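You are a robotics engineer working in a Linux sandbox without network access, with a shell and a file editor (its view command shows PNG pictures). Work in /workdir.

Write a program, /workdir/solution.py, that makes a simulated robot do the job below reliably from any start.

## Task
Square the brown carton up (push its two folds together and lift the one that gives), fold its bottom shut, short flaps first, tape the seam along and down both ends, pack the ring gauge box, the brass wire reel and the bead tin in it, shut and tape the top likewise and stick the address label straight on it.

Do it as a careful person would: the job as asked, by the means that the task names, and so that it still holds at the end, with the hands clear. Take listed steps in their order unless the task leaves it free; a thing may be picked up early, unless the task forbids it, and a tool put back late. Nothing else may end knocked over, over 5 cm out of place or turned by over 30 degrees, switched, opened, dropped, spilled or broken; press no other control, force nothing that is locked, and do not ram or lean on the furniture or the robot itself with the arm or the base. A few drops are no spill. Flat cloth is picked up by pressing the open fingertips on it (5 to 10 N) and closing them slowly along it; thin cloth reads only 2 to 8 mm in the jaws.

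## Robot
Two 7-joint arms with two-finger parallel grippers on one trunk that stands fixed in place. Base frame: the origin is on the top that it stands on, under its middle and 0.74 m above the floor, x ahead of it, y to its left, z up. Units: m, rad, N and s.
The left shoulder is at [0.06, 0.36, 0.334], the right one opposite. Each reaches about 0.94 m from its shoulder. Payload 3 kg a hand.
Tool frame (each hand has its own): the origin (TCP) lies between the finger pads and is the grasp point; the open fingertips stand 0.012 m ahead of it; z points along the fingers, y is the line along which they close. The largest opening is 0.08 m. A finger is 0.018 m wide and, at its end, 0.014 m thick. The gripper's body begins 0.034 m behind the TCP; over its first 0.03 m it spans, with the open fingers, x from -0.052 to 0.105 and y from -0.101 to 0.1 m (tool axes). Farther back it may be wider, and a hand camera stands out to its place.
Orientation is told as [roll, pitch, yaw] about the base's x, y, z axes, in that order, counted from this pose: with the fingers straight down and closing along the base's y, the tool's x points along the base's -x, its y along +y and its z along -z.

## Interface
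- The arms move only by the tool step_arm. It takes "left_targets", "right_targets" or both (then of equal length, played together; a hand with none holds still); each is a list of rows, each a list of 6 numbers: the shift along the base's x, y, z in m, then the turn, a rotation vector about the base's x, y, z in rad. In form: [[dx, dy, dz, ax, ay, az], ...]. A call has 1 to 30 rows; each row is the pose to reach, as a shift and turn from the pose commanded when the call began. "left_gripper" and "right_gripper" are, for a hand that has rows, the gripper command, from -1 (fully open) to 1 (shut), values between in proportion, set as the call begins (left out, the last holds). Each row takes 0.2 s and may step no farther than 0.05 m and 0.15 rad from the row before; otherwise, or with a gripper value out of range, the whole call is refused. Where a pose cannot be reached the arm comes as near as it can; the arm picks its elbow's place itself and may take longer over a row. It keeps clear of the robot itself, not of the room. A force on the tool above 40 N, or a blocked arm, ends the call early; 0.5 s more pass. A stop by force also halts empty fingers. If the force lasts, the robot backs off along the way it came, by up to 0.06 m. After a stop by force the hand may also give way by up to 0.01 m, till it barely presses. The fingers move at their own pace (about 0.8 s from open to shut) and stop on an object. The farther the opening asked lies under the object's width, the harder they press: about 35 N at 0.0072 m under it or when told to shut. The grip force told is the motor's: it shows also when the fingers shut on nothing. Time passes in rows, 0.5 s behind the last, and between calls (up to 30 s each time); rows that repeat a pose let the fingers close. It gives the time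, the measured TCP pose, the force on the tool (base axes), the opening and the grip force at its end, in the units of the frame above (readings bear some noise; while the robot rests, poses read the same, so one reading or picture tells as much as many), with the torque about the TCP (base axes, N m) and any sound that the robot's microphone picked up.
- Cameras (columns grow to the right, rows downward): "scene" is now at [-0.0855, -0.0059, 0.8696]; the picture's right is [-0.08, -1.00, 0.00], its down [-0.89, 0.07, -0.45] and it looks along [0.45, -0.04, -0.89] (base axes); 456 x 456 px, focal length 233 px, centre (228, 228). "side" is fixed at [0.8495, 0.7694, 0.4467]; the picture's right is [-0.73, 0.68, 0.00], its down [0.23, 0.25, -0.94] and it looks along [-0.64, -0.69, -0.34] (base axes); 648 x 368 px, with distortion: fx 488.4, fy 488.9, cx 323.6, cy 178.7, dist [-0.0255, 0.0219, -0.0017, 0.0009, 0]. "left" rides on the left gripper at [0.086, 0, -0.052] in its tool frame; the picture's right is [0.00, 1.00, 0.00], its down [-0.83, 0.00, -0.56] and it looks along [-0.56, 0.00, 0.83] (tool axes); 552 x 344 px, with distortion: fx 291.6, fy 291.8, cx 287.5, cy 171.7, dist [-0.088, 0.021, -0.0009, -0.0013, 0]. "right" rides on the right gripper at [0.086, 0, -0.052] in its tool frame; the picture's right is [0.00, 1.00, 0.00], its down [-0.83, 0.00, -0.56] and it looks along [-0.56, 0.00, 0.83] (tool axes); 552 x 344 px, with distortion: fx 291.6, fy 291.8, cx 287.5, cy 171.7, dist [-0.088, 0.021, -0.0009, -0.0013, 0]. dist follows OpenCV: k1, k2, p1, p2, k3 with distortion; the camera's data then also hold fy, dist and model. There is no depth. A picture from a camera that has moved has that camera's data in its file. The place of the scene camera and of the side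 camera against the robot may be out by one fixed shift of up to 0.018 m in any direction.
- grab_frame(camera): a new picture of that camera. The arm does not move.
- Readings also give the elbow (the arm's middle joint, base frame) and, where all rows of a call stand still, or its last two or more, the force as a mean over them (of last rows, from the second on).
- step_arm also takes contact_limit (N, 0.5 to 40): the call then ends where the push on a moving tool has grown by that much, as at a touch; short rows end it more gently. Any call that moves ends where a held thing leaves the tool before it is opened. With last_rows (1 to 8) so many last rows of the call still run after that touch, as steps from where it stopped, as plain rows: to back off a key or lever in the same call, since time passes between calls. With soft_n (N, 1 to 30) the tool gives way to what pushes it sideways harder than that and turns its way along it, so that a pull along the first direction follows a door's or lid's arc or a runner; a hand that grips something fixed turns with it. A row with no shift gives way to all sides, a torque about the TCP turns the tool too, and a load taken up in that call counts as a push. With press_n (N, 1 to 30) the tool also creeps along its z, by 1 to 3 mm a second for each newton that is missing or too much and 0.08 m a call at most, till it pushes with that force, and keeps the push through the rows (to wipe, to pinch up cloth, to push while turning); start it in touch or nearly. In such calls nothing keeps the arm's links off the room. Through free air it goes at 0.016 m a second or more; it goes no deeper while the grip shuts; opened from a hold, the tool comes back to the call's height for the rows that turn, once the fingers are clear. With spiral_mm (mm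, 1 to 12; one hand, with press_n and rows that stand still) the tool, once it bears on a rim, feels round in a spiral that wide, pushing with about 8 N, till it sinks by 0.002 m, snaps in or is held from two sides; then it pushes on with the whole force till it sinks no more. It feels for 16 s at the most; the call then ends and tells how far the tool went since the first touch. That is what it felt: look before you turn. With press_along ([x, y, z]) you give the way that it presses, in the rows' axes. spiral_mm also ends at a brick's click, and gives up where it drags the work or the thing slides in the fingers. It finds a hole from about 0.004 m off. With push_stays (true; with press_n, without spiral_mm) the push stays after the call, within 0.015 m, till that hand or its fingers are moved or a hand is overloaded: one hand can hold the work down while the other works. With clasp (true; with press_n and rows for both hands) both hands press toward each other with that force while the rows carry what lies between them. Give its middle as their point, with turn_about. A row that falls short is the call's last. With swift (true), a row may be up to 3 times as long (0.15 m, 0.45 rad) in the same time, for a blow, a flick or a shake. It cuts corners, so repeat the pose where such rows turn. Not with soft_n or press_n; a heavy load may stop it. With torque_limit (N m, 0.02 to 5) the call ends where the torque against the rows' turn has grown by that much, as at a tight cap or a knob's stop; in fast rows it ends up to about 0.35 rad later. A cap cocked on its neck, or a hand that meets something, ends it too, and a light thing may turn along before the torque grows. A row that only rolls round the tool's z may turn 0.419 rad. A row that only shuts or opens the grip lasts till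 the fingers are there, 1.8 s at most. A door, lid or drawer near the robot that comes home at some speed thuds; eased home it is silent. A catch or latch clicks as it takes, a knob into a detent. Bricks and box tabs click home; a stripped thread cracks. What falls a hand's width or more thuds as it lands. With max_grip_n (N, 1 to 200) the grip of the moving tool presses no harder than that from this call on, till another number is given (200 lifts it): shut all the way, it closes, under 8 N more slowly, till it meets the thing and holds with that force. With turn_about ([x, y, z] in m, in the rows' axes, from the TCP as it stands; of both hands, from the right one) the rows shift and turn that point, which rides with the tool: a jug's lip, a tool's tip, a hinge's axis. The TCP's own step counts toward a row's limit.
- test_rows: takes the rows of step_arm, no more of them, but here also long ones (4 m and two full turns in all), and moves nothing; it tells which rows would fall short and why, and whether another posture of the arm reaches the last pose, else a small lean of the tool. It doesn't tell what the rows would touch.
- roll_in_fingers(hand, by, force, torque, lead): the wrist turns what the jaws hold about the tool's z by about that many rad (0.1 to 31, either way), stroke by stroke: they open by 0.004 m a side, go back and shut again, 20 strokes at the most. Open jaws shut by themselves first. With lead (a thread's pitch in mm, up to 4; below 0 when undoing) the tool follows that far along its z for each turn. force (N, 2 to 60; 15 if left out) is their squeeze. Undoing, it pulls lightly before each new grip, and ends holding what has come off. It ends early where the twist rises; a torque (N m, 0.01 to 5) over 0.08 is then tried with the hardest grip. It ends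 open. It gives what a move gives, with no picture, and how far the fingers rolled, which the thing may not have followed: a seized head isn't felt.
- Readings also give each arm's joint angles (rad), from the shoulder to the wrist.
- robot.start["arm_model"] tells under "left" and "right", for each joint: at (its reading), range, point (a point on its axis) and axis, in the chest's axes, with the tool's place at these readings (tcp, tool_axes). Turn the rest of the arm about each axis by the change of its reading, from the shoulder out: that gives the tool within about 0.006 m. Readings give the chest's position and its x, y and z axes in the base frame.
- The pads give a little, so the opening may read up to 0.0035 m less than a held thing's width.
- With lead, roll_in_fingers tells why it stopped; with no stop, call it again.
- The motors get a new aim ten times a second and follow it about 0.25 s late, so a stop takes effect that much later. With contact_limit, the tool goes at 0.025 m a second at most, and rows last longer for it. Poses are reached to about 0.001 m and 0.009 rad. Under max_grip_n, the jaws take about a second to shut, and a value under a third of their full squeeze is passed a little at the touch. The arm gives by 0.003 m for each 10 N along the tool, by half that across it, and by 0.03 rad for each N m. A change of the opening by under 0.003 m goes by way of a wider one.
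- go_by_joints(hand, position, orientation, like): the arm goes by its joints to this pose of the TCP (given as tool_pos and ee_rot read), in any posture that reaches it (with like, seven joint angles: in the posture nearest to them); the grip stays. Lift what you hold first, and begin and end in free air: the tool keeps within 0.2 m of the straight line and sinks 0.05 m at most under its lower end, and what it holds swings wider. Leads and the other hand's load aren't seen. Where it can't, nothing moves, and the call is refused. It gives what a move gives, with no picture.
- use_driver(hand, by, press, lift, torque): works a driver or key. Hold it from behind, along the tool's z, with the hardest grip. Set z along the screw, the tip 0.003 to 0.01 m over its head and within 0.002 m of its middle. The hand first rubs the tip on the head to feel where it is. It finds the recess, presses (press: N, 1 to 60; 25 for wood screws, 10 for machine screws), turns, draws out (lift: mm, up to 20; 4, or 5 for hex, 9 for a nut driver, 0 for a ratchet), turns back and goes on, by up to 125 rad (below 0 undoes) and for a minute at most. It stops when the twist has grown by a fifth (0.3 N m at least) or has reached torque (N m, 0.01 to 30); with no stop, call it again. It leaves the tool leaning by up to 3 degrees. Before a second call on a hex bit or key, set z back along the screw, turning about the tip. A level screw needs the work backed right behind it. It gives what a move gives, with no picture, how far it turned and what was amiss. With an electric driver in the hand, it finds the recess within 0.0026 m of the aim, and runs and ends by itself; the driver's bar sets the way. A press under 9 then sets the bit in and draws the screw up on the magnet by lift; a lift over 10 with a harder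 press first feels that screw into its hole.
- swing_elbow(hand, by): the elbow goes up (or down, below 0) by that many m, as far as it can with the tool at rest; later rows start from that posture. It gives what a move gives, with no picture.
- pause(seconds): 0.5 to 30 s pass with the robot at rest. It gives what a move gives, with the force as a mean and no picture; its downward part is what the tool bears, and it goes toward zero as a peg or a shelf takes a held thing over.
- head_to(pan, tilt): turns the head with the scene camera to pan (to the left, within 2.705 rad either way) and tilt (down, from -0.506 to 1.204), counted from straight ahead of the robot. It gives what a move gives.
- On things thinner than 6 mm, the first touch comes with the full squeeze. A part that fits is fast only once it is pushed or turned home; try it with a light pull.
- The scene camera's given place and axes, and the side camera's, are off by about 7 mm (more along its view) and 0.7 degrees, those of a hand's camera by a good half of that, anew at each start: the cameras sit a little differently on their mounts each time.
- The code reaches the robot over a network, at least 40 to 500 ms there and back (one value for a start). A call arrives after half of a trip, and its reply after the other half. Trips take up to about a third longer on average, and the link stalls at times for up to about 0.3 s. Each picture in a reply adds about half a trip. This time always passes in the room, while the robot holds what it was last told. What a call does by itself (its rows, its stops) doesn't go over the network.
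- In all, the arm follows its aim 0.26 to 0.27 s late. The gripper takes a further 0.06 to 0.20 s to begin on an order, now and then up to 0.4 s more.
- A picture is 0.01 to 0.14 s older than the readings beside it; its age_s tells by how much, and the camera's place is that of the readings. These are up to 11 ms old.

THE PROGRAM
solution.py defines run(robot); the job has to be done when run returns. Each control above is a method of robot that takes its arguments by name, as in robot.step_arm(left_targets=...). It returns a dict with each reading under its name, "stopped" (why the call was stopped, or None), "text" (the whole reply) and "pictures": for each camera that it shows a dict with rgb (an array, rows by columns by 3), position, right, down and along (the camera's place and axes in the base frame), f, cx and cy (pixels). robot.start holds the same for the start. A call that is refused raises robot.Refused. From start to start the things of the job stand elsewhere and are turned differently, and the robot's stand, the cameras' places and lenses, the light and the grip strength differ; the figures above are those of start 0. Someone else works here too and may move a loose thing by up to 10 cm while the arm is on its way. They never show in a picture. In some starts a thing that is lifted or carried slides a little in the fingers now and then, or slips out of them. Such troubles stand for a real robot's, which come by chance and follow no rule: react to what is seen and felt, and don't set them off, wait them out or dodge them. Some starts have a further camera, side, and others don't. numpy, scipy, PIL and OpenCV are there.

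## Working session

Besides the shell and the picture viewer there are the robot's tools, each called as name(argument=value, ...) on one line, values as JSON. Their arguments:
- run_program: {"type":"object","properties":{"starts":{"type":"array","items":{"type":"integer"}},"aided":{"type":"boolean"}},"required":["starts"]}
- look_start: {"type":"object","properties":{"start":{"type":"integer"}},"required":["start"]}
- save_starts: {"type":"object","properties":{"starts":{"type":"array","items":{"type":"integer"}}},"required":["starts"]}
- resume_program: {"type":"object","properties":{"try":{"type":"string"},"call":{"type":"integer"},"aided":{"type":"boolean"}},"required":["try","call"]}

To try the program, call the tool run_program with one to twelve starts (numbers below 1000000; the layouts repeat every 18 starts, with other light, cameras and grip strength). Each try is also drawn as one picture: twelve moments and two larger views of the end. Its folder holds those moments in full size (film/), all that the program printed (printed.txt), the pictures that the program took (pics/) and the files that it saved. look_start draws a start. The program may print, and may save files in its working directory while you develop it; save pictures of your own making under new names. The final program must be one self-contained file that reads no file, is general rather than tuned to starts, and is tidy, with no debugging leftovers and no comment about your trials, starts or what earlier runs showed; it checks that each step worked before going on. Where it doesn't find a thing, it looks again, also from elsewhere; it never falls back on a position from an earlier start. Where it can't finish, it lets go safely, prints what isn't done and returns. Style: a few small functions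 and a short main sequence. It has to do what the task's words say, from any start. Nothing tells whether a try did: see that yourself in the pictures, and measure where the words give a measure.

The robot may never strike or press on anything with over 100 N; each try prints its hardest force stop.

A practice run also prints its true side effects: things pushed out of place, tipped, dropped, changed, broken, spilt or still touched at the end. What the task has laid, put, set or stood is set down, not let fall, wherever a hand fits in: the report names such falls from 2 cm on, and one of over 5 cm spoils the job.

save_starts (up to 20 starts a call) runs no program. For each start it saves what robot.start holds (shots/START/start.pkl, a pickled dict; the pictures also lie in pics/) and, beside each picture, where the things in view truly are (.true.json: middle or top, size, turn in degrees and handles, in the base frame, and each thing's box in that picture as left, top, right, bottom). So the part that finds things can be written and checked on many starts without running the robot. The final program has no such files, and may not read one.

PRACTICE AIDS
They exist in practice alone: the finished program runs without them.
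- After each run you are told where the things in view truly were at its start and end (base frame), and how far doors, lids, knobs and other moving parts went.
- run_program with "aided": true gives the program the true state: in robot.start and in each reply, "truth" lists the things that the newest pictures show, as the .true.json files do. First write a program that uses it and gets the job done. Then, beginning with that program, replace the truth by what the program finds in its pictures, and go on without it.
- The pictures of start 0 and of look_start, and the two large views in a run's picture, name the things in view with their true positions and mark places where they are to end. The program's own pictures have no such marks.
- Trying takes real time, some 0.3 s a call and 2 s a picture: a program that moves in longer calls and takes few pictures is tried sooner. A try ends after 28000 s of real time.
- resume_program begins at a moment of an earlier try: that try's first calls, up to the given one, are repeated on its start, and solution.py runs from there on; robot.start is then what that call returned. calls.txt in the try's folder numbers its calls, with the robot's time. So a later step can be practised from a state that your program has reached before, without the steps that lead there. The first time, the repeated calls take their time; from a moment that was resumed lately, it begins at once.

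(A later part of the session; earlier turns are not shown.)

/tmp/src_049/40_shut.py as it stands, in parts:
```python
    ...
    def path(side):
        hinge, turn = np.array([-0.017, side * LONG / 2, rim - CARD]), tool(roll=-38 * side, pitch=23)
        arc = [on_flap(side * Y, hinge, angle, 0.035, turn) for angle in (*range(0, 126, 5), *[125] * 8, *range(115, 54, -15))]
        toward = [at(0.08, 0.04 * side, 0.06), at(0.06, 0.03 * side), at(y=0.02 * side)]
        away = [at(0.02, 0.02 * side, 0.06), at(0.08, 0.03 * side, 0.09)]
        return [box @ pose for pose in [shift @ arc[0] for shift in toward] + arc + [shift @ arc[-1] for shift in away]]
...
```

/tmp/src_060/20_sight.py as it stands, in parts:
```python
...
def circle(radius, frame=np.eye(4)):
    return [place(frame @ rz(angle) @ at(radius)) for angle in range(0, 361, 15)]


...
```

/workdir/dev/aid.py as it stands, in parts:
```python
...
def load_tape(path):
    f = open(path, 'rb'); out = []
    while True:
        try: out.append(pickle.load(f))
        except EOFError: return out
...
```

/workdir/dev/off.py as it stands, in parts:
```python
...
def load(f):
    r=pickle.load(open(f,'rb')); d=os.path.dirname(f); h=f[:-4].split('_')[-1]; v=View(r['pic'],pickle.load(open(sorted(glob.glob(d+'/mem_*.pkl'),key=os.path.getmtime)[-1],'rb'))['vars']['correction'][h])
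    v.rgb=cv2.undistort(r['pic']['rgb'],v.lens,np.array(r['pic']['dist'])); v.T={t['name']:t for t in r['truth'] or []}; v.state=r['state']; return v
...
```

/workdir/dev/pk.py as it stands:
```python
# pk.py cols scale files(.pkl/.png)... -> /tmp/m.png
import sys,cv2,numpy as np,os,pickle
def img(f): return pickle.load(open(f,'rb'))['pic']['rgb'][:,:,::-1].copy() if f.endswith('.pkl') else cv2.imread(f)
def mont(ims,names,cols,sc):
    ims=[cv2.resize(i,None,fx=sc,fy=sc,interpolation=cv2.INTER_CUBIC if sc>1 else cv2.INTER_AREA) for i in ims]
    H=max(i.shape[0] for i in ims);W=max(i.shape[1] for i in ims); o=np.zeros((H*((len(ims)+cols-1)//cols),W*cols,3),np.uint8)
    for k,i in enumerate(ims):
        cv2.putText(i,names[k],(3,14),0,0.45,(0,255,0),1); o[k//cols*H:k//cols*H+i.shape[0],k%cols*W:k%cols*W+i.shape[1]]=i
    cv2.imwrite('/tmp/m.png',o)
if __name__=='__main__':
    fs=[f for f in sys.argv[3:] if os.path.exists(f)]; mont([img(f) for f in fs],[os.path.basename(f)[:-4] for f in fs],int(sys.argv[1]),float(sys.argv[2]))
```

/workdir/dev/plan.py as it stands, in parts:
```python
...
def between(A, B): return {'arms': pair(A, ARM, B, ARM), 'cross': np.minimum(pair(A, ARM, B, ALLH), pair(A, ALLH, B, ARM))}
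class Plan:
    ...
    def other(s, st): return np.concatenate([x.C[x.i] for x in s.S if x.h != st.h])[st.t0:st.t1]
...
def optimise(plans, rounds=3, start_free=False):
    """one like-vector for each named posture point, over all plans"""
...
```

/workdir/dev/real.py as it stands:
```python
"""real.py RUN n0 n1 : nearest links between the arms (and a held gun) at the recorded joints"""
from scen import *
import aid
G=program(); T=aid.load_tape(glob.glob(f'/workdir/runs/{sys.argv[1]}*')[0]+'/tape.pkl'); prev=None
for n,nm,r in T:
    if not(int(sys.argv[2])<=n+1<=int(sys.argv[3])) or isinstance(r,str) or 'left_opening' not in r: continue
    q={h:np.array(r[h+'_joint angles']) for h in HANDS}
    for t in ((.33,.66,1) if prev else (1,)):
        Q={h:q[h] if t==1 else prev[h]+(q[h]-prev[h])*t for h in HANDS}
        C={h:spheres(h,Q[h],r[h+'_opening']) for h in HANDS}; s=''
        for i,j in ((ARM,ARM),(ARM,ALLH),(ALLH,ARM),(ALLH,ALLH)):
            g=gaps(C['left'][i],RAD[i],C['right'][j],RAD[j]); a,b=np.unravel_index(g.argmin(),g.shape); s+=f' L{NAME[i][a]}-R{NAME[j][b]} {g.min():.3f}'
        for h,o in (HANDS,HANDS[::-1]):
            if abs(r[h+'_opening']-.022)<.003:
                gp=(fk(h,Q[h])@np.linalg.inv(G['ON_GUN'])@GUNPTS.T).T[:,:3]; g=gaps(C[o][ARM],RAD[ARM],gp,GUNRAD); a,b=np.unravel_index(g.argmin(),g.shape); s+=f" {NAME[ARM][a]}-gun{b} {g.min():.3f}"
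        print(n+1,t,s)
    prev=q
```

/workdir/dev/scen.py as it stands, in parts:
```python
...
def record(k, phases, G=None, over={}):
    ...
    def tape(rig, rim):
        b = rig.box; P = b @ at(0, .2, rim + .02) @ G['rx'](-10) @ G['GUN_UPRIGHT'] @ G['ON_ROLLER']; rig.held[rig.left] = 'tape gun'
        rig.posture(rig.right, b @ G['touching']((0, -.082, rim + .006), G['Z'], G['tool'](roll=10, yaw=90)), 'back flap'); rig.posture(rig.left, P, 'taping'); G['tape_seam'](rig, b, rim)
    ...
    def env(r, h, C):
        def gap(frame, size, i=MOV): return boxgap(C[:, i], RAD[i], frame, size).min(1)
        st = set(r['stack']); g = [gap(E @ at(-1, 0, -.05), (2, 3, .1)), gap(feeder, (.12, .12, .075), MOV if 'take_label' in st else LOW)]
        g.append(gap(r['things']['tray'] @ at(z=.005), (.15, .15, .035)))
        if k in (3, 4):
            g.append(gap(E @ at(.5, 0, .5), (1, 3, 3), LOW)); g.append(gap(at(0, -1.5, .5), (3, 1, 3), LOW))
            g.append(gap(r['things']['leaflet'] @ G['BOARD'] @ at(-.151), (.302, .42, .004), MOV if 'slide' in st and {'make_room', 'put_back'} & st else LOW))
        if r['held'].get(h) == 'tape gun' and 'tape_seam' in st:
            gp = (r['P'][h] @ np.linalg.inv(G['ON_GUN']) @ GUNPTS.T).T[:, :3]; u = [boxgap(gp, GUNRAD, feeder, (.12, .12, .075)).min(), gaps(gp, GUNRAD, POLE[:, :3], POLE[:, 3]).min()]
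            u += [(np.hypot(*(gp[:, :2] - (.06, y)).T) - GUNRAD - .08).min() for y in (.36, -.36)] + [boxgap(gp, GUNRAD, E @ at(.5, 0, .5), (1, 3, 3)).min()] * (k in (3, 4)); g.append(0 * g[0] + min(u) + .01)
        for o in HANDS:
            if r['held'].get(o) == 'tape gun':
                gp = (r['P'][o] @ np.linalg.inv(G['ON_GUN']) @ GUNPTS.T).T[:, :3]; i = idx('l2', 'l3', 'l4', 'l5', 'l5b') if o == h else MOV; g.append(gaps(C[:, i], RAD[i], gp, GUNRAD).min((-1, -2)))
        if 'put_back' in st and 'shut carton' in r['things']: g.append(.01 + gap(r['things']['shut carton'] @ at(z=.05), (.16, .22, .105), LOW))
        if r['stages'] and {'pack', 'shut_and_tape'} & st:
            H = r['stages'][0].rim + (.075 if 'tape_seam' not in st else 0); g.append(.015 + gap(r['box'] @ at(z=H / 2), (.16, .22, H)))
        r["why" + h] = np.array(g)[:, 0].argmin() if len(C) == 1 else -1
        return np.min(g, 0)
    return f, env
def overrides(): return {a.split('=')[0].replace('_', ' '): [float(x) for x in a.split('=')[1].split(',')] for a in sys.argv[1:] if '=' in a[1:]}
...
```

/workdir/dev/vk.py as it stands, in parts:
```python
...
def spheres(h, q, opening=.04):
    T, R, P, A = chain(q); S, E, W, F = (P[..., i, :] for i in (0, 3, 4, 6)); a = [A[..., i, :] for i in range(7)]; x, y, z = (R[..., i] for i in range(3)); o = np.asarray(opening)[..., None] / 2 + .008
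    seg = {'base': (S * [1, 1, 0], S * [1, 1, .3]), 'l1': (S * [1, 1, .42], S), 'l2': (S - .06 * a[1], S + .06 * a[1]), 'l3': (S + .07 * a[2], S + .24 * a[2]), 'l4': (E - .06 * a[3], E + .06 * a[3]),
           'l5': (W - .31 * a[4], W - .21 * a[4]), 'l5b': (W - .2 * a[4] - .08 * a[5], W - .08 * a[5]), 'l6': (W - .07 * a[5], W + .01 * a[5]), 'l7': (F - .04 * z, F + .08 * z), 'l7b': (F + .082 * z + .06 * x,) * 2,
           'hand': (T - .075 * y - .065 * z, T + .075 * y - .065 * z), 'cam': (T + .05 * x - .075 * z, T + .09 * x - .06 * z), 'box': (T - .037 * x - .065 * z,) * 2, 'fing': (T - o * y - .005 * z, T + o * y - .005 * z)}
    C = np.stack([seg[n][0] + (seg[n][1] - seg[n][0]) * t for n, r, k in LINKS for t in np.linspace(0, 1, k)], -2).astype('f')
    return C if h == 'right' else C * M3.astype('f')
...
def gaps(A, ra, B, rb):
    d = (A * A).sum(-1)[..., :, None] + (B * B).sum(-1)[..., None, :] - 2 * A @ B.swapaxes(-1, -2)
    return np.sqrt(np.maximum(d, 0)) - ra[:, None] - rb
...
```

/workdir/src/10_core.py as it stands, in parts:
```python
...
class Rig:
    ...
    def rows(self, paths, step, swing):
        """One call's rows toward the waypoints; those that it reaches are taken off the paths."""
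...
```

View /tmp/m.png

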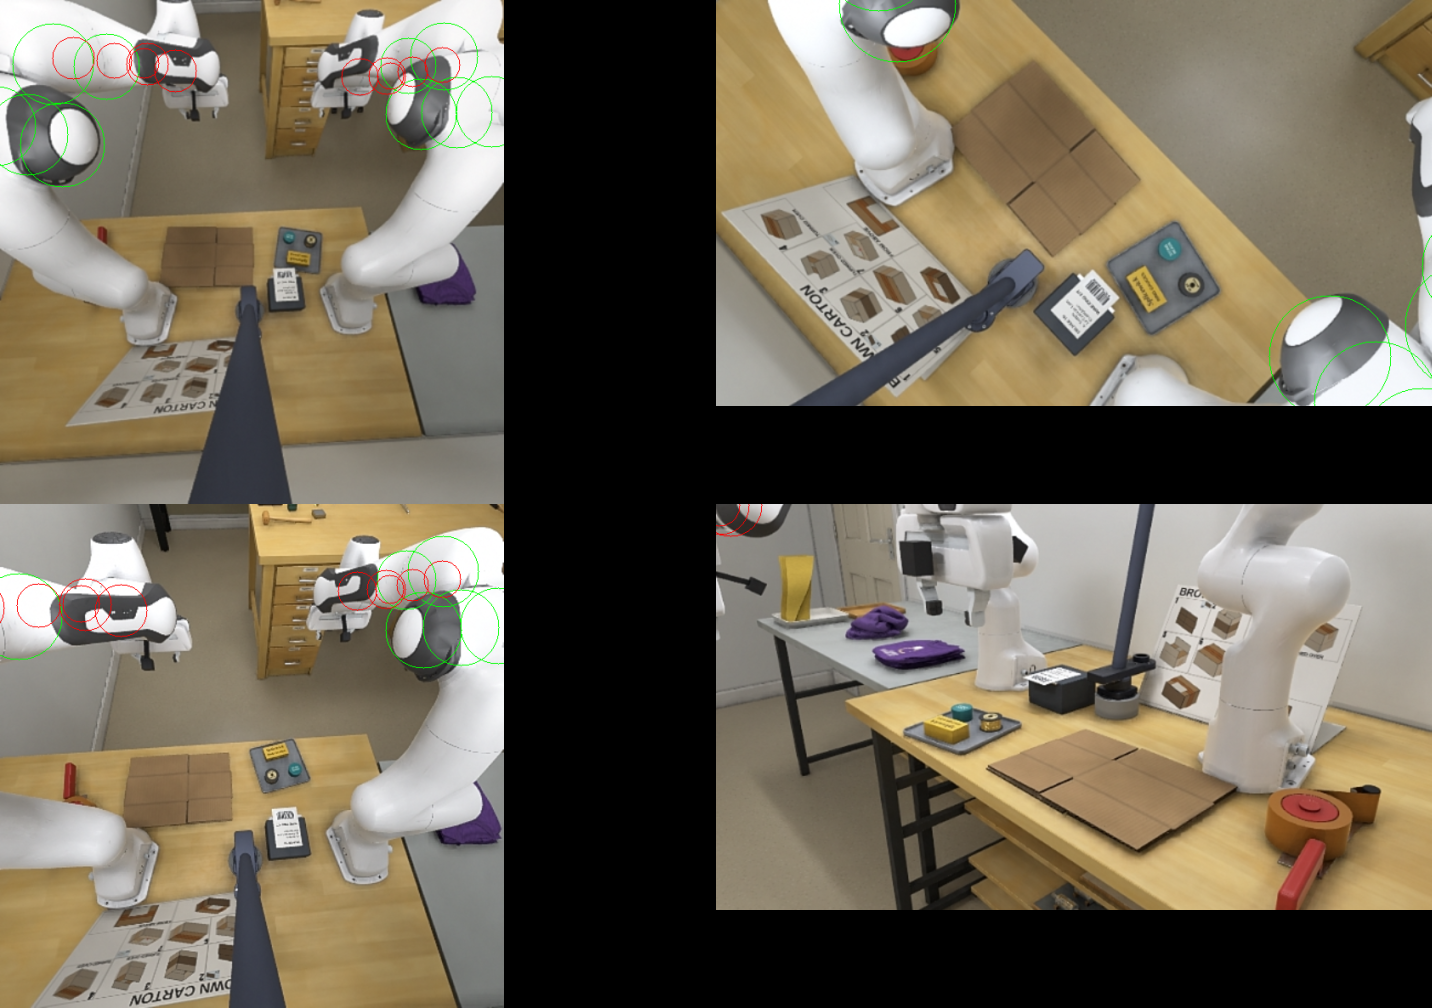

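```bash
cd /workdir/dev; cat > /tmp/q.py <<'E'
import sys; sys.path.insert(0,'/workdir/dev')
from scen import *
import pickle, cv2
ims=[]
for f in sys.argv[1:]:
    d0=pickle.load(open(f,'rb')); s=d0['state']; p=d0['pic']; K=1.5; im=cv2.resize(p['rgb'][:,:,::-1],None,fx=K,fy=K)
    for h in HANDS:
        C=spheres(h,np.array(s[h+'_joint angles']))
        for i in idx('l5','l5b','l6'):
            d=C[i]-p['position']; z=d@p['along']
            if z>.05: cv2.circle(im,(int(K*(p['cx']+p['f']*(d@p['right'])/z)),int(K*(p['cy']+p['f']*(d@p['down'])/z))),int(K*p['f']*RAD[i]/z),(0,0,255) if NAME[i] in('l5b','l6') else (0,255,0),1)
    ims.append(im)
import pk; pk.mont(ims,['']*4,2,1)
E
ls ../runs/061_start3/*scene* | sed -n 6,14p; python /tmp/q.py ../runs/061_start3/p170*scene* ../runs/061_start3/p196*scene*
```

```text
../runs/061_start3/p114_square_scene.pkl
../runs/061_start3/p118_stand_scene.pkl
../runs/061_start3/p132_stand_scene.pkl
../runs/061_start3/p136_shut_scene.pkl
../runs/061_start3/p143_shut_scene.pkl
../runs/061_start3/p160_shut_scene.pkl
../runs/061_start3/p170_shut_scene.pkl
../runs/061_start3/p196_shut_scene.pkl
../runs/061_start3/p251_shut_scene.pkl
```

View /tmp/m.png

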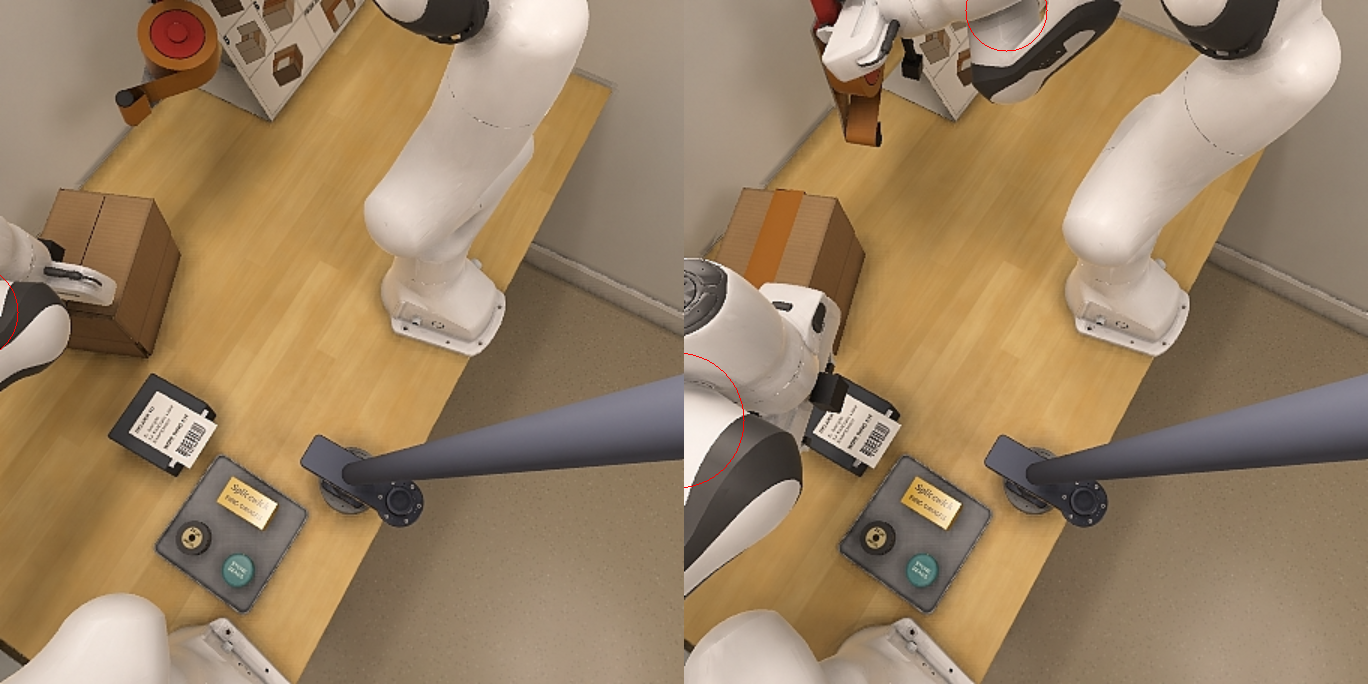

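```bash
cd /workdir/dev; cp vk.py /tmp/vk_old.py; sed -i "s/'l5b': (W - .2 \* a\[4\] - .08 \* a\[5\], W - .08 \* a\[5\]), 'l6': (W - .07 \* a\[5\], W + .01 \* a\[5\])/'l5b': (W - .2 * a[4] + .08 * a[5], W + .08 * a[5]), 'l6': (W + .07 * a[5], W - .01 * a[5])/" vk.py; python /tmp/q.py ../runs/061_start3/p170*scene* ../runs/061_start3/p196*scene* $(ls ../runs/061_start14/p*shut_scene* | sed -n '3,4p'); python real.py 061_start4 213 217 ; python real.py 061_start14 122 125 | cut -d' ' -f1,2,12-
```

```text
213 1  Ll6-Rl7 0.107 Ll6-Rhand 0.049 Lbox-Rl7 0.171 Lbox-Rfing 0.094 l7-gun2 0.035
214 0.33  Ll6-Rl7 0.097 Ll6-Rfing 0.042 Lbox-Rl7 0.168 Lbox-Rfing 0.091 l6-gun6 0.026
214 0.66  Ll6-Rl7 0.091 Ll6-Rfing 0.034 Lbox-Rl7 0.168 Lbox-Rfing 0.092 l6-gun6 0.013
214 1  Ll6-Rl7 0.089 Ll6-Rfing 0.029 Lbox-Rl7 0.173 Lbox-Rfing 0.098 l6-gun6 0.005
215 0.33  Ll6-Rl7 0.084 Ll6-Rfing 0.040 Lbox-Rl7 0.160 Lhand-Rfing 0.076 l5b-gun5 0.008
215 0.66  Ll5b-Rl7 0.091 Ll6-Rhand 0.040 Lhand-Rl7 0.163 Lhand-Rfing 0.079 l5b-gun5 0.017
215 1  Ll5b-Rl7 0.099 Ll5b-Rhand 0.047 Lhand-Rl7 0.194 Lhand-Rfing 0.117 l6-gun2 0.024
216 0.33  Ll5b-Rl7 0.097 Ll5b-Rhand 0.041 Lhand-Rl7 0.199 Lhand-Rfing 0.124 l6-gun2 0.024
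216 0.66  Ll2-Rl7 0.092 Ll5b-Rhand 0.047 Lhand-Rl7 0.205 Lhand-Rfing 0.131 l6-gun2 0.034
216 1  Ll2-Rl7 0.060 Ll5b-Rhand 0.067 Lhand-Rl7 0.216 Lhand-Rfing 0.141 l6-gun2 0.054
217 0.33  Ll2-Rl7 0.050 Ll5b-Rhand 0.068 Lhand-Rl7 0.221 Lhand-Rfing 0.147 l6-gun2 0.060
217 0.66  Ll2-Rl7 0.040 Ll5b-Rhand 0.071 Lhand-Rl7b 0.225 Lhand-Rfing 0.153 l6-gun2 0.068
217 1  Ll2-Rl7 0.031 Ll5b-Rhand 0.076 Lhand-Rl7b 0.230 Lhand-Rfing 0.160 l6-gun2 0.077
122 1 l7-gun2 0.035
123 0.33 l7-gun2 0.029
123 0.66 l7-gun2 0.022
123 1 l7-gun2 0.017
124 0.33 l7-gun2 0.022
124 0.66 l7-gun2 0.030
124 1 l7-gun2 0.041
125 0.33 l7-gun2 0.053
125 0.66 l6-gun2 0.063
125 1 l6-gun2 0.068
```

View /tmp/m.png

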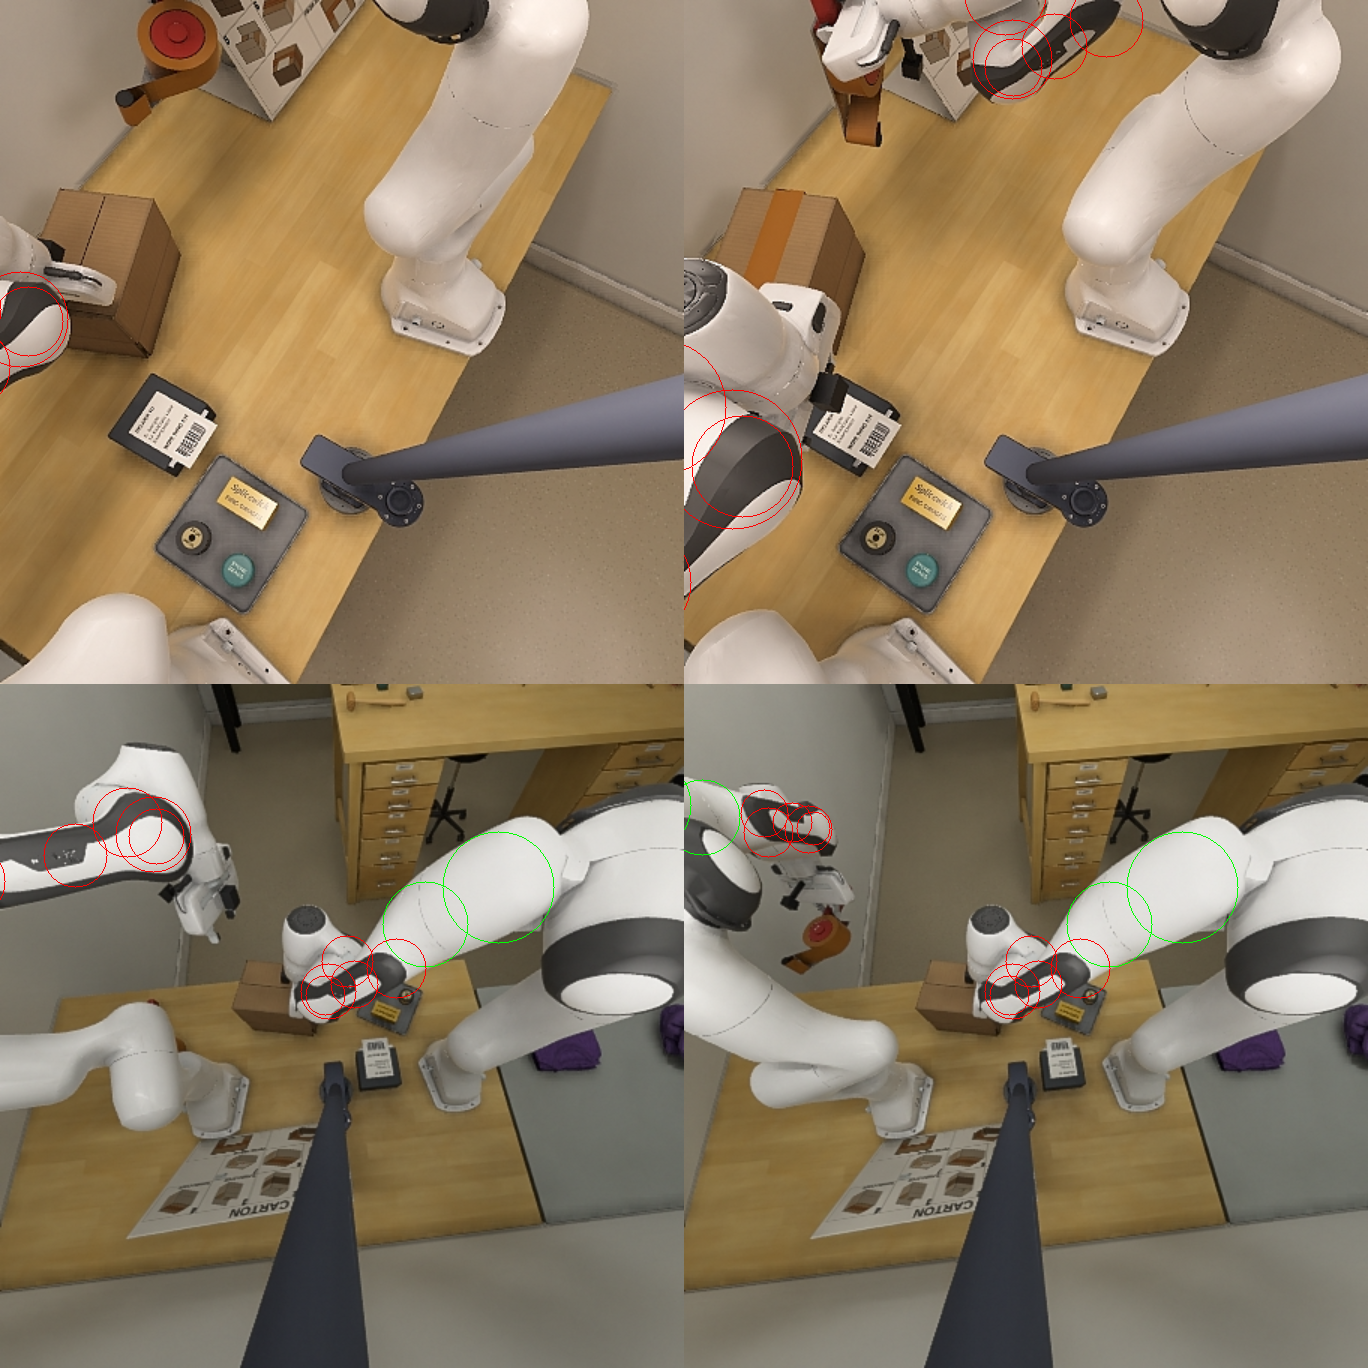

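```bash
cd /workdir/dev; (python scen.py 0,11,13 all | sed 's/\[.*\] //' > /tmp/a.txt &  python scen.py 3,4 all | sed 's/\[.*\] //' > /tmp/b.txt; wait); cat /tmp/a.txt /tmp/b.txt
```

```text
0 taping L arms=0.030@tape_seam:tape+33
0 beside the gun R pole=-0.049@tape_seam:tape+37 arms=0.030@tape_seam:tape+33
0 left end L lim1=0.050@park:park+321 err=-0.017@lay_down:lay_+25
0 park L arms=0.010@splay_front_flap:spla+17
0 park R arms=0.010@splay_front_flap:spla+17
0 splaying L arms=0.011@splay_front_flap:spla+19
0 front flap L arms=0.040@fold_long_flaps:fold+23
0 short flaps R arms=0.040@fold_long_flaps:fold+23
0 taping L arms=0.044@tape_seam:tape+33
0 beside the gun R pole=-0.054@hold_back_flap:hold+5 arms=0.044@tape_seam:tape+33
0 total 72.0
11 taping L arms=0.036@tape_seam:tape+33
11 beside the gun R pole=-0.046@tape_seam:tape+37 arms=0.036@tape_seam:tape+33
11 left end L lim4=0.071@lay_down:lay_+26
11 park L arms=0.010@splay_front_flap:spla+17
11 park R arms=0.010@splay_front_flap:spla+17
11 splaying L arms=0.011@splay_front_flap:spla+19
11 picking R lim4=0.036@pick:pick+18
11 front flap L arms=0.040@fold_long_flaps:fold+23
11 short flaps R arms=0.040@fold_long_flaps:fold+23
11 beside the gun R pole=-0.053@hold_back_flap:hold+5
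11 total 58.8
13 park L lim4=0.021@fold_short_flaps:fold+8
13 front flap L jump=2.3
13 back flap R pole=-0.011@fold_long_flaps:fold+29
13 park L lim4=0.030@close_in:clos+4
13 beside the gun R pole=-0.045@hold_back_flap:hold+5
13 gun back L lim4=0.036@put_down:put_+3
13 left end L lim4=0.040@lay_down:lay_+26
13 park L arms=0.019@splay_front_flap:spla+17
13 park R sv=0.042@splay_front_flap:spla+13 pole=0.002@splay_front_flap:spla+23 arms=0.016@splay_front_flap:spla+19
13 splaying L arms=0.016@splay_front_flap:spla+19
13 park L lim4=0.017@fold_short_flaps:fold+8
13 short flaps R pole=-0.000@fold_long_flaps:fold+25
13 back flap R sv=0.042@fold_long_flaps:fold+29 pole=-0.015@fold_long_flaps:fold+29
13 park L lim4=0.030@close_in:clos+4
13 beside the gun R pole=-0.048@hold_back_flap:hold+5
13 gun back L lim4=0.036@put_down:put_+3
13 total 67.8
3 park R env=-0.056@slide:slid+21
3 park R pole=-0.003@slide:slid+17 env=-0.012@slide:slid+26
3 park L sv=0.037@stand_up:stan+10
3 front flap R jump=3.1
3 gun out R sv=0.045@fetch_gun:fetc+3 err=-0.008@fetch_gun:fetc+3 jump=2.7
3 taping R arms=0.039@tape_seam:tape+31
3 beside the gun L env=-0.013@tape_seam:tape+36 arms=0.039@tape_seam:tape+31
3 gun back R jump=2.2
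3 park L lim4=0.071@lay_down:lay_+16
3 left end R jump=2.9
3 right end L jump=3.3
3 park L sv=0.037@stand_up:stan+10
3 splaying R jump=3.2
3 park L arms=0.035@pick:pick+16 cross=0.004@pick:pick+16
3 picking R arms=0.035@pick:pick+16 cross=0.004@pick:pick+16
3 front flap R lim4=0.027@fold_long_flaps:fold+21 own=-0.025@fold_long_flaps:fold+21 jump=3.7
3 gun out R sv=0.045@fetch_gun:fetc+3 err=-0.008@fetch_gun:fetc+3 jump=2.7
3 taping R lim4=0.078@tape_seam:tape+36 own=0.008@tape_seam:tape+36
3 beside the gun L env=-0.006@tape_seam:tape+36
3 park L err=-0.005@stick_label:stic+22
3 park R pole=-0.007@slide:slid+27 env=0.009@slide:slid+18
3 total 81.4
4 park R env=-0.056@slide:slid+27
4 park R pole=-0.007@slide:slid+18
4 park L env=-0.007@slide:slid+26
4 park L sv=0.037@stand_up:stan+10
4 front flap R jump=3.1
4 gun out R sv=0.045@fetch_gun:fetc+3 err=-0.008@fetch_gun:fetc+3 jump=2.7
4 taping R arms=0.039@tape_seam:tape+31
4 beside the gun L env=-0.013@tape_seam:tape+36 arms=0.039@tape_seam:tape+31
4 gun back R jump=2.2
4 park L lim4=0.071@lay_down:lay_+16
4 left end R jump=2.9
4 right end L env=0.011@lay_down:lay_+19 jump=3.3
4 park L sv=0.037@stand_up:stan+10
4 splaying R jump=3.2
4 park L cross=0.017@pick:pick+16
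4 picking R cross=0.017@pick:pick+16
4 front flap R lim4=0.027@fold_long_flaps:fold+21 own=-0.025@fold_long_flaps:fold+21 jump=3.7
4 gun out R sv=0.045@fetch_gun:fetc+3 err=-0.008@fetch_gun:fetc+3 jump=2.7
4 taping R lim4=0.078@tape_seam:tape+36 own=0.008@tape_seam:tape+36
4 beside the gun L env=-0.006@tape_seam:tape+36
4 park R pole=-0.028@close_in:clos+4
4 park L err=-0.005@stick_label:stic+22
4 park R lim7=0.084@slide:slid+18
4 total 79.9
```

```bash
cd /workdir/dev; cat > real2.py <<'E'
"""real2.py RUN [thr] : calls whose recorded joints bring links near each other"""
from scen import *
import aid
thr=float(sys.argv[2]) if len(sys.argv)>2 else .04
for d in sorted(glob.glob(f'/workdir/runs/{sys.argv[1]}')):
  for n,nm,r in aid.load_tape(d+'/tape.pkl'):
    if isinstance(r,str) or 'left_opening' not in r: continue
    C={h:spheres(h,np.array(r[h+'_joint angles']),r[h+'_opening']) for h in HANDS}; s=''
    for i,j,t in ((ARM,ARM,thr),(ARM,ALLH,thr-.01),(ALLH,ARM,thr-.01)):
        g=gaps(C['left'][i],RAD[i],C['right'][j],RAD[j]); a,b=np.unravel_index(g.argmin(),g.shape)
        if g.min()<t: s+=f' L{NAME[i][a]}-R{NAME[j][b]} {g.min():.3f}'
    for h in HANDS:
        g=gaps(C[h][FAR],RAD[FAR],C[h][NEAR],RAD[NEAR]); a,b=np.unravel_index(g.argmin(),g.shape)
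        if g.min()<thr-.02: s+=f' own {h} {NAME[FAR][a]}-{NAME[NEAR][b]} {g.min():.3f}'
        g=gaps(C[h][ALL],RAD[ALL],POLE[:,:3],POLE[:,3]); a,b=np.unravel_index(g.argmin(),g.shape)
        if g.min()<0: s+=f' pole {h} {NAME[ALL][a]} z={POLE[b,2]:.2f} {g.min():.3f}'
    if 'would meet' in r['text']: s+=' MEET '+r['text'].split('would meet')[1][:20]
    if s: print(d.split('/')[-1],n+1,s)
E
python real2.py '061_start14'; python real2.py '060_start139';python real2.py '05[0-9]_start*' 0 | grep MEET;  python real2.py '04[4-8]_start*' 0 | grep MEET | head
```

```text
061_start14 86  Ll6-Rl7 0.035
061_start14 120  pole right l5b z=0.41 -0.030
061_start14 121  pole right l5b z=0.41 -0.030
061_start14 122  pole right l5b z=0.41 -0.030
061_start14 123  pole right l5b z=0.41 -0.030
061_start14 124  pole right l5b z=0.41 -0.030
061_start14 125  pole right l5b z=0.41 -0.030
061_start14 126  pole right l5b z=0.41 -0.030
061_start14 127  pole right l5b z=0.41 -0.030
061_start14 128  pole right l5b z=0.41 -0.030
061_start14 129  pole right l5b z=0.41 -0.030
061_start14 130  pole right l5b z=0.41 -0.030
061_start14 131  pole right l5b z=0.41 -0.030
061_start14 198  Ll6-Rl7 0.012
061_start14 199  Ll6-Rl7 0.016
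061_start14 289  Ll6-Rl7 0.038
061_start14 323  pole right l5b z=0.44 -0.045
061_start14 324  pole right l5b z=0.44 -0.045
061_start14 325  pole right l5b z=0.44 -0.045
061_start14 326  pole right l5b z=0.44 -0.045
061_start14 327  pole right l5b z=0.44 -0.045
061_start14 328  pole right l5b z=0.44 -0.045
061_start14 329  pole right l5b z=0.44 -0.045
061_start14 330  pole right l5b z=0.44 -0.045
061_start14 331  pole right l5b z=0.44 -0.045
061_start14 332  pole right l5b z=0.44 -0.045
061_start14 333  pole right l5b z=0.44 -0.045
061_start14 334  pole right l5b z=0.44 -0.045
061_start14 366  Ll7-Rhand 0.030
061_start14 367  Ll7-Rhand 0.029
061_start14 368  Ll7-Rhand 0.028
060_start139 87  Ll6-Rl7 0.037
060_start139 91  pole right l6 z=0.48 -0.000
060_start139 132  pole right l5b z=0.44 -0.032
060_start139 133  pole right l5b z=0.44 -0.030
060_start139 134  pole right l5b z=0.44 -0.029
060_start139 135  pole right l5b z=0.44 -0.029
060_start139 136  pole right l5b z=0.44 -0.029
060_start139 137  pole right l5b z=0.44 -0.030
060_start139 138  pole right l5b z=0.44 -0.030
060_start139 139  pole right l5b z=0.41 -0.030
060_start139 140  pole right l5b z=0.41 -0.030
060_start139 141  pole right l5b z=0.41 -0.030
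060_start139 142  pole right l5b z=0.41 -0.030
060_start139 143  pole right l5b z=0.41 -0.030
060_start139 210  Ll6-Rl7 0.019
060_start139 211  Ll6-Rl7 0.020
060_start139 340  pole right l6 z=0.44 -0.000
060_start139 370  pole right l5b z=0.37 -0.002
060_start139 371  pole right l5b z=0.37 -0.003
060_start139 372  pole right l5b z=0.37 -0.004
060_start139 373  pole right l5b z=0.37 -0.003
060_start139 374  pole right l5b z=0.37 -0.003
060_start139 375  pole right l5b z=0.37 -0.003
060_start139 376  pole right l5b z=0.37 -0.003
060_start139 377  pole right l5b z=0.37 -0.004
060_start139 378  pole right l5b z=0.37 -0.004
060_start139 379  pole right l5b z=0.37 -0.004
060_start139 380  pole right l5b z=0.37 -0.004
060_start139 381  pole right l5b z=0.37 -0.004
060_start139 412  Ll7-Rhand 0.029
060_start139 413  Ll7-Rhand 0.029
060_start139 414  Ll7-Rhand 0.029
054_start31 372  MEET  the robot's body; s
054_start31 383  MEET  the robot's body; s
054_start31 394  MEET  the robot's body; s
054_start31 405  MEET  the robot's body; s
044_start67 105  pole right l5b z=0.52 -0.022 MEET  the robot's body; s
044_start71 98  MEET  the other arm; shor
044_start73 90  MEET  the other arm; shor
044_start73 108  MEET  the other arm; shor
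046_start67 116  pole right l6 z=0.48 -0.014 MEET  the robot's body; s
046_start83 231  Ll5b-Rl7 -0.004 MEET  the other arm; shor
046_start83 233  Ll5b-Rl7 -0.004 MEET  the other arm; shor
046_start83 235  Ll5b-Rl7 -0.004 MEET  the other arm; shor
046_start83 237  Ll5b-Rl7 -0.004 MEET  the other arm; shor
046_start83 238  Ll5b-Rl7 -0.002 MEET  the other arm; shorTraceback (most recent call last):
  File "/workdir/dev/real2.py", line 6, in <module>
    for n,nm,r in aid.load_tape(d+'/tape.pkl'):
                  ~~~~~~~~~~~~~^^^^^^^^^^^^^^^
  File "/workdir/dev/aid.py", line 48, in load_tape
    f = open(path, 'rb'); out = []
FileNotFoundError: [Errno 2] No such file or directory: '/workdir/runs/055_start3/tape.pkl'
Traceback (most recent call last):
  File "/workdir/dev/real2.py", line 6, in <module>
    for n,nm,r in aid.load_tape(d+'/tape.pkl'):
                  ~~~~~~~~~~~~~^^^^^^^^^^^^^^^
  File "/workdir/dev/aid.py", line 48, in load_tape
    f = open(path, 'rb'); out = []
FileNotFoundError: [Errno 2] No such file or directory: '/workdir/runs/047_start3/tape.pkl'
```

```bash
cd /workdir/dev; time N=9 python grid.py 4 tape,tape2 spot 0.51,0.53 -0.09,-0.115,-0.14 195,200,206 -s
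```

```text
7.9 (0.51, -0.09, 206.0) env=-0.012 env=0.009 lim4=0.059 own=0.002
8.1 (0.53, -0.115, 200.0) env=-0.004 env=-0.007 env=0.010 lim4=0.078 own=0.007
8.5 (0.53, -0.09, 200.0) arms=0.045 env=-0.006 env=-0.007 env=0.009
9.3 (0.51, -0.115, 200.0) env=0.002 lim4=0.015 own=-0.011 own=0.009
9.3 (0.51, -0.115, 206.0) env=-0.012 env=0.008 env=0.009 lim4=0.025 lim6=0.070 own=-0.009
9.9 (0.51, -0.09, 200.0) arms=0.031 env=0.001 env=0.002 lim4=0.044 own=-0.002
10.4 (0.53, -0.09, 206.0) env=-0.029 env=0.004 env=0.006 env=0.008
11.3 (0.53, -0.115, 206.0) env=-0.031 env=0.003 env=0.007 env=0.009 lim4=0.085 lim6=0.062 own=0.009
13.1 (0.53, -0.14, 200.0) env=-0.004 env=-0.005 env=-0.006 env=-0.009 lim4=0.041 own=-0.003
real	0m20.874s
user	0m37.860s
sys	0m2.173s
```

```bash
cd /workdir/dev; cat > envs.py <<'E'
"""envs.py K phases [overrides] [-o]: smallest gap of each kind for each stretch"""
from scen import *
f, env = record(int(sys.argv[1]), sys.argv[2].split(','), over=overrides()); p = Plan(f.rows, f.posts, env, '-o' not in sys.argv)
if '-o' in sys.argv: print({k:v.tolist() for k,v in optimise([p],start_free=True).items()})
for st in sorted(p.S,key=lambda s:s.t0):
    best={}
    for t in range(st.t1-st.t0):
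        r=p.rows[st.t0+t]; env(r,st.h,st.C[st.i,t][None])
        for k,v in r['parts'].items():
            if v<best.get(k,(.03,))[0]: best[k]=(v,st.w[t])
    m={**{k:v[st.i] for k,v in st.m.items() if k in('own','pole','lim','fore')},**between(st.C[st.i],p.other(st))}
    for k,v in m.items():
        if v.min()<{'lim':.12,'arms':.05,'fore':.005}.get(k,.025): best[k]=(v.min(),st.w[v.argmin()])
    if best: print(st.name,st.h,' '.join(f'{k}={v:.3f}@{w.split(":")[1]}' for k,(v,w) in best.items()))
E
python - <<'E'
s=open('/workdir/dev/scen.py').read()
s=s.replace("""        r["why" + h] = np.array(g)[:, 0].argmin() if len(C) == 1 else -1
""","""        nm = ['table', 'feeder', 'tray'] + ['wall', 'wall2', 'leaflet'] * (k in (3, 4)) + ['gunenv'] * (r['held'].get(h) == 'tape gun' and 'tape_seam' in st) + ['gun'] * sum(r['held'].get(o) == 'tape gun' for o in HANDS) + ['carton', 'carton2']
        r['parts'] = dict(zip(nm, np.array(g)[:, 0]))
""")
open('/workdir/dev/scen.py','w').write(s)
E
for sp in 0.52,-0.09,200 0.51,-0.09,206 0.5,-0.1,206 0.5,-0.1,212; do echo $sp; python envs.py 4 tape,tape2 spot=$sp -o | tail -n +2; done
```

```text
0.52,-0.09,200
taping right own=0.022@tape+36 pole=0.009@tape+33 arms=0.038@tape+31
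beside the gun left gun=-0.002@tape+36 arms=0.038@tape+31
taping right leaflet=0.019@tape+19 feeder=0.017@tape+33 lim=0.073@tape+36 own=0.007@tape+36
beside the gun left gun=-0.002@tape+36
0.51,-0.09,206
taping right leaflet=0.022@tape+19 own=0.022@tape+36 arms=0.049@tape+31
beside the gun left gun=0.009@tape+36 arms=0.049@tape+31
taping right leaflet=-0.012@tape+19 feeder=0.016@tape+33 lim=0.059@tape+36 own=0.002@tape+36
beside the gun left gun=0.009@tape+36
0.5,-0.1,206
taping right lim=0.111@tape+36 own=0.009@tape+36 pole=0.023@tape+33
beside the gun left gun=0.010@tape+36
taping right leaflet=-0.002@tape+19 feeder=0.016@tape+33 lim=0.017@tape+36 own=-0.010@tape+36
beside the gun left gun=0.009@tape+36
0.5,-0.1,212
taping right lim=-0.241@tape+19 own=0.001@tape+36
beside the gun left gun=0.012@tape+36
taping right feeder=0.009@tape+34 gunenv=0.024@tape+33 lim=-0.257@tape+19 own=-0.017@tape+36
beside the gun left gun=0.012@tape+36
```

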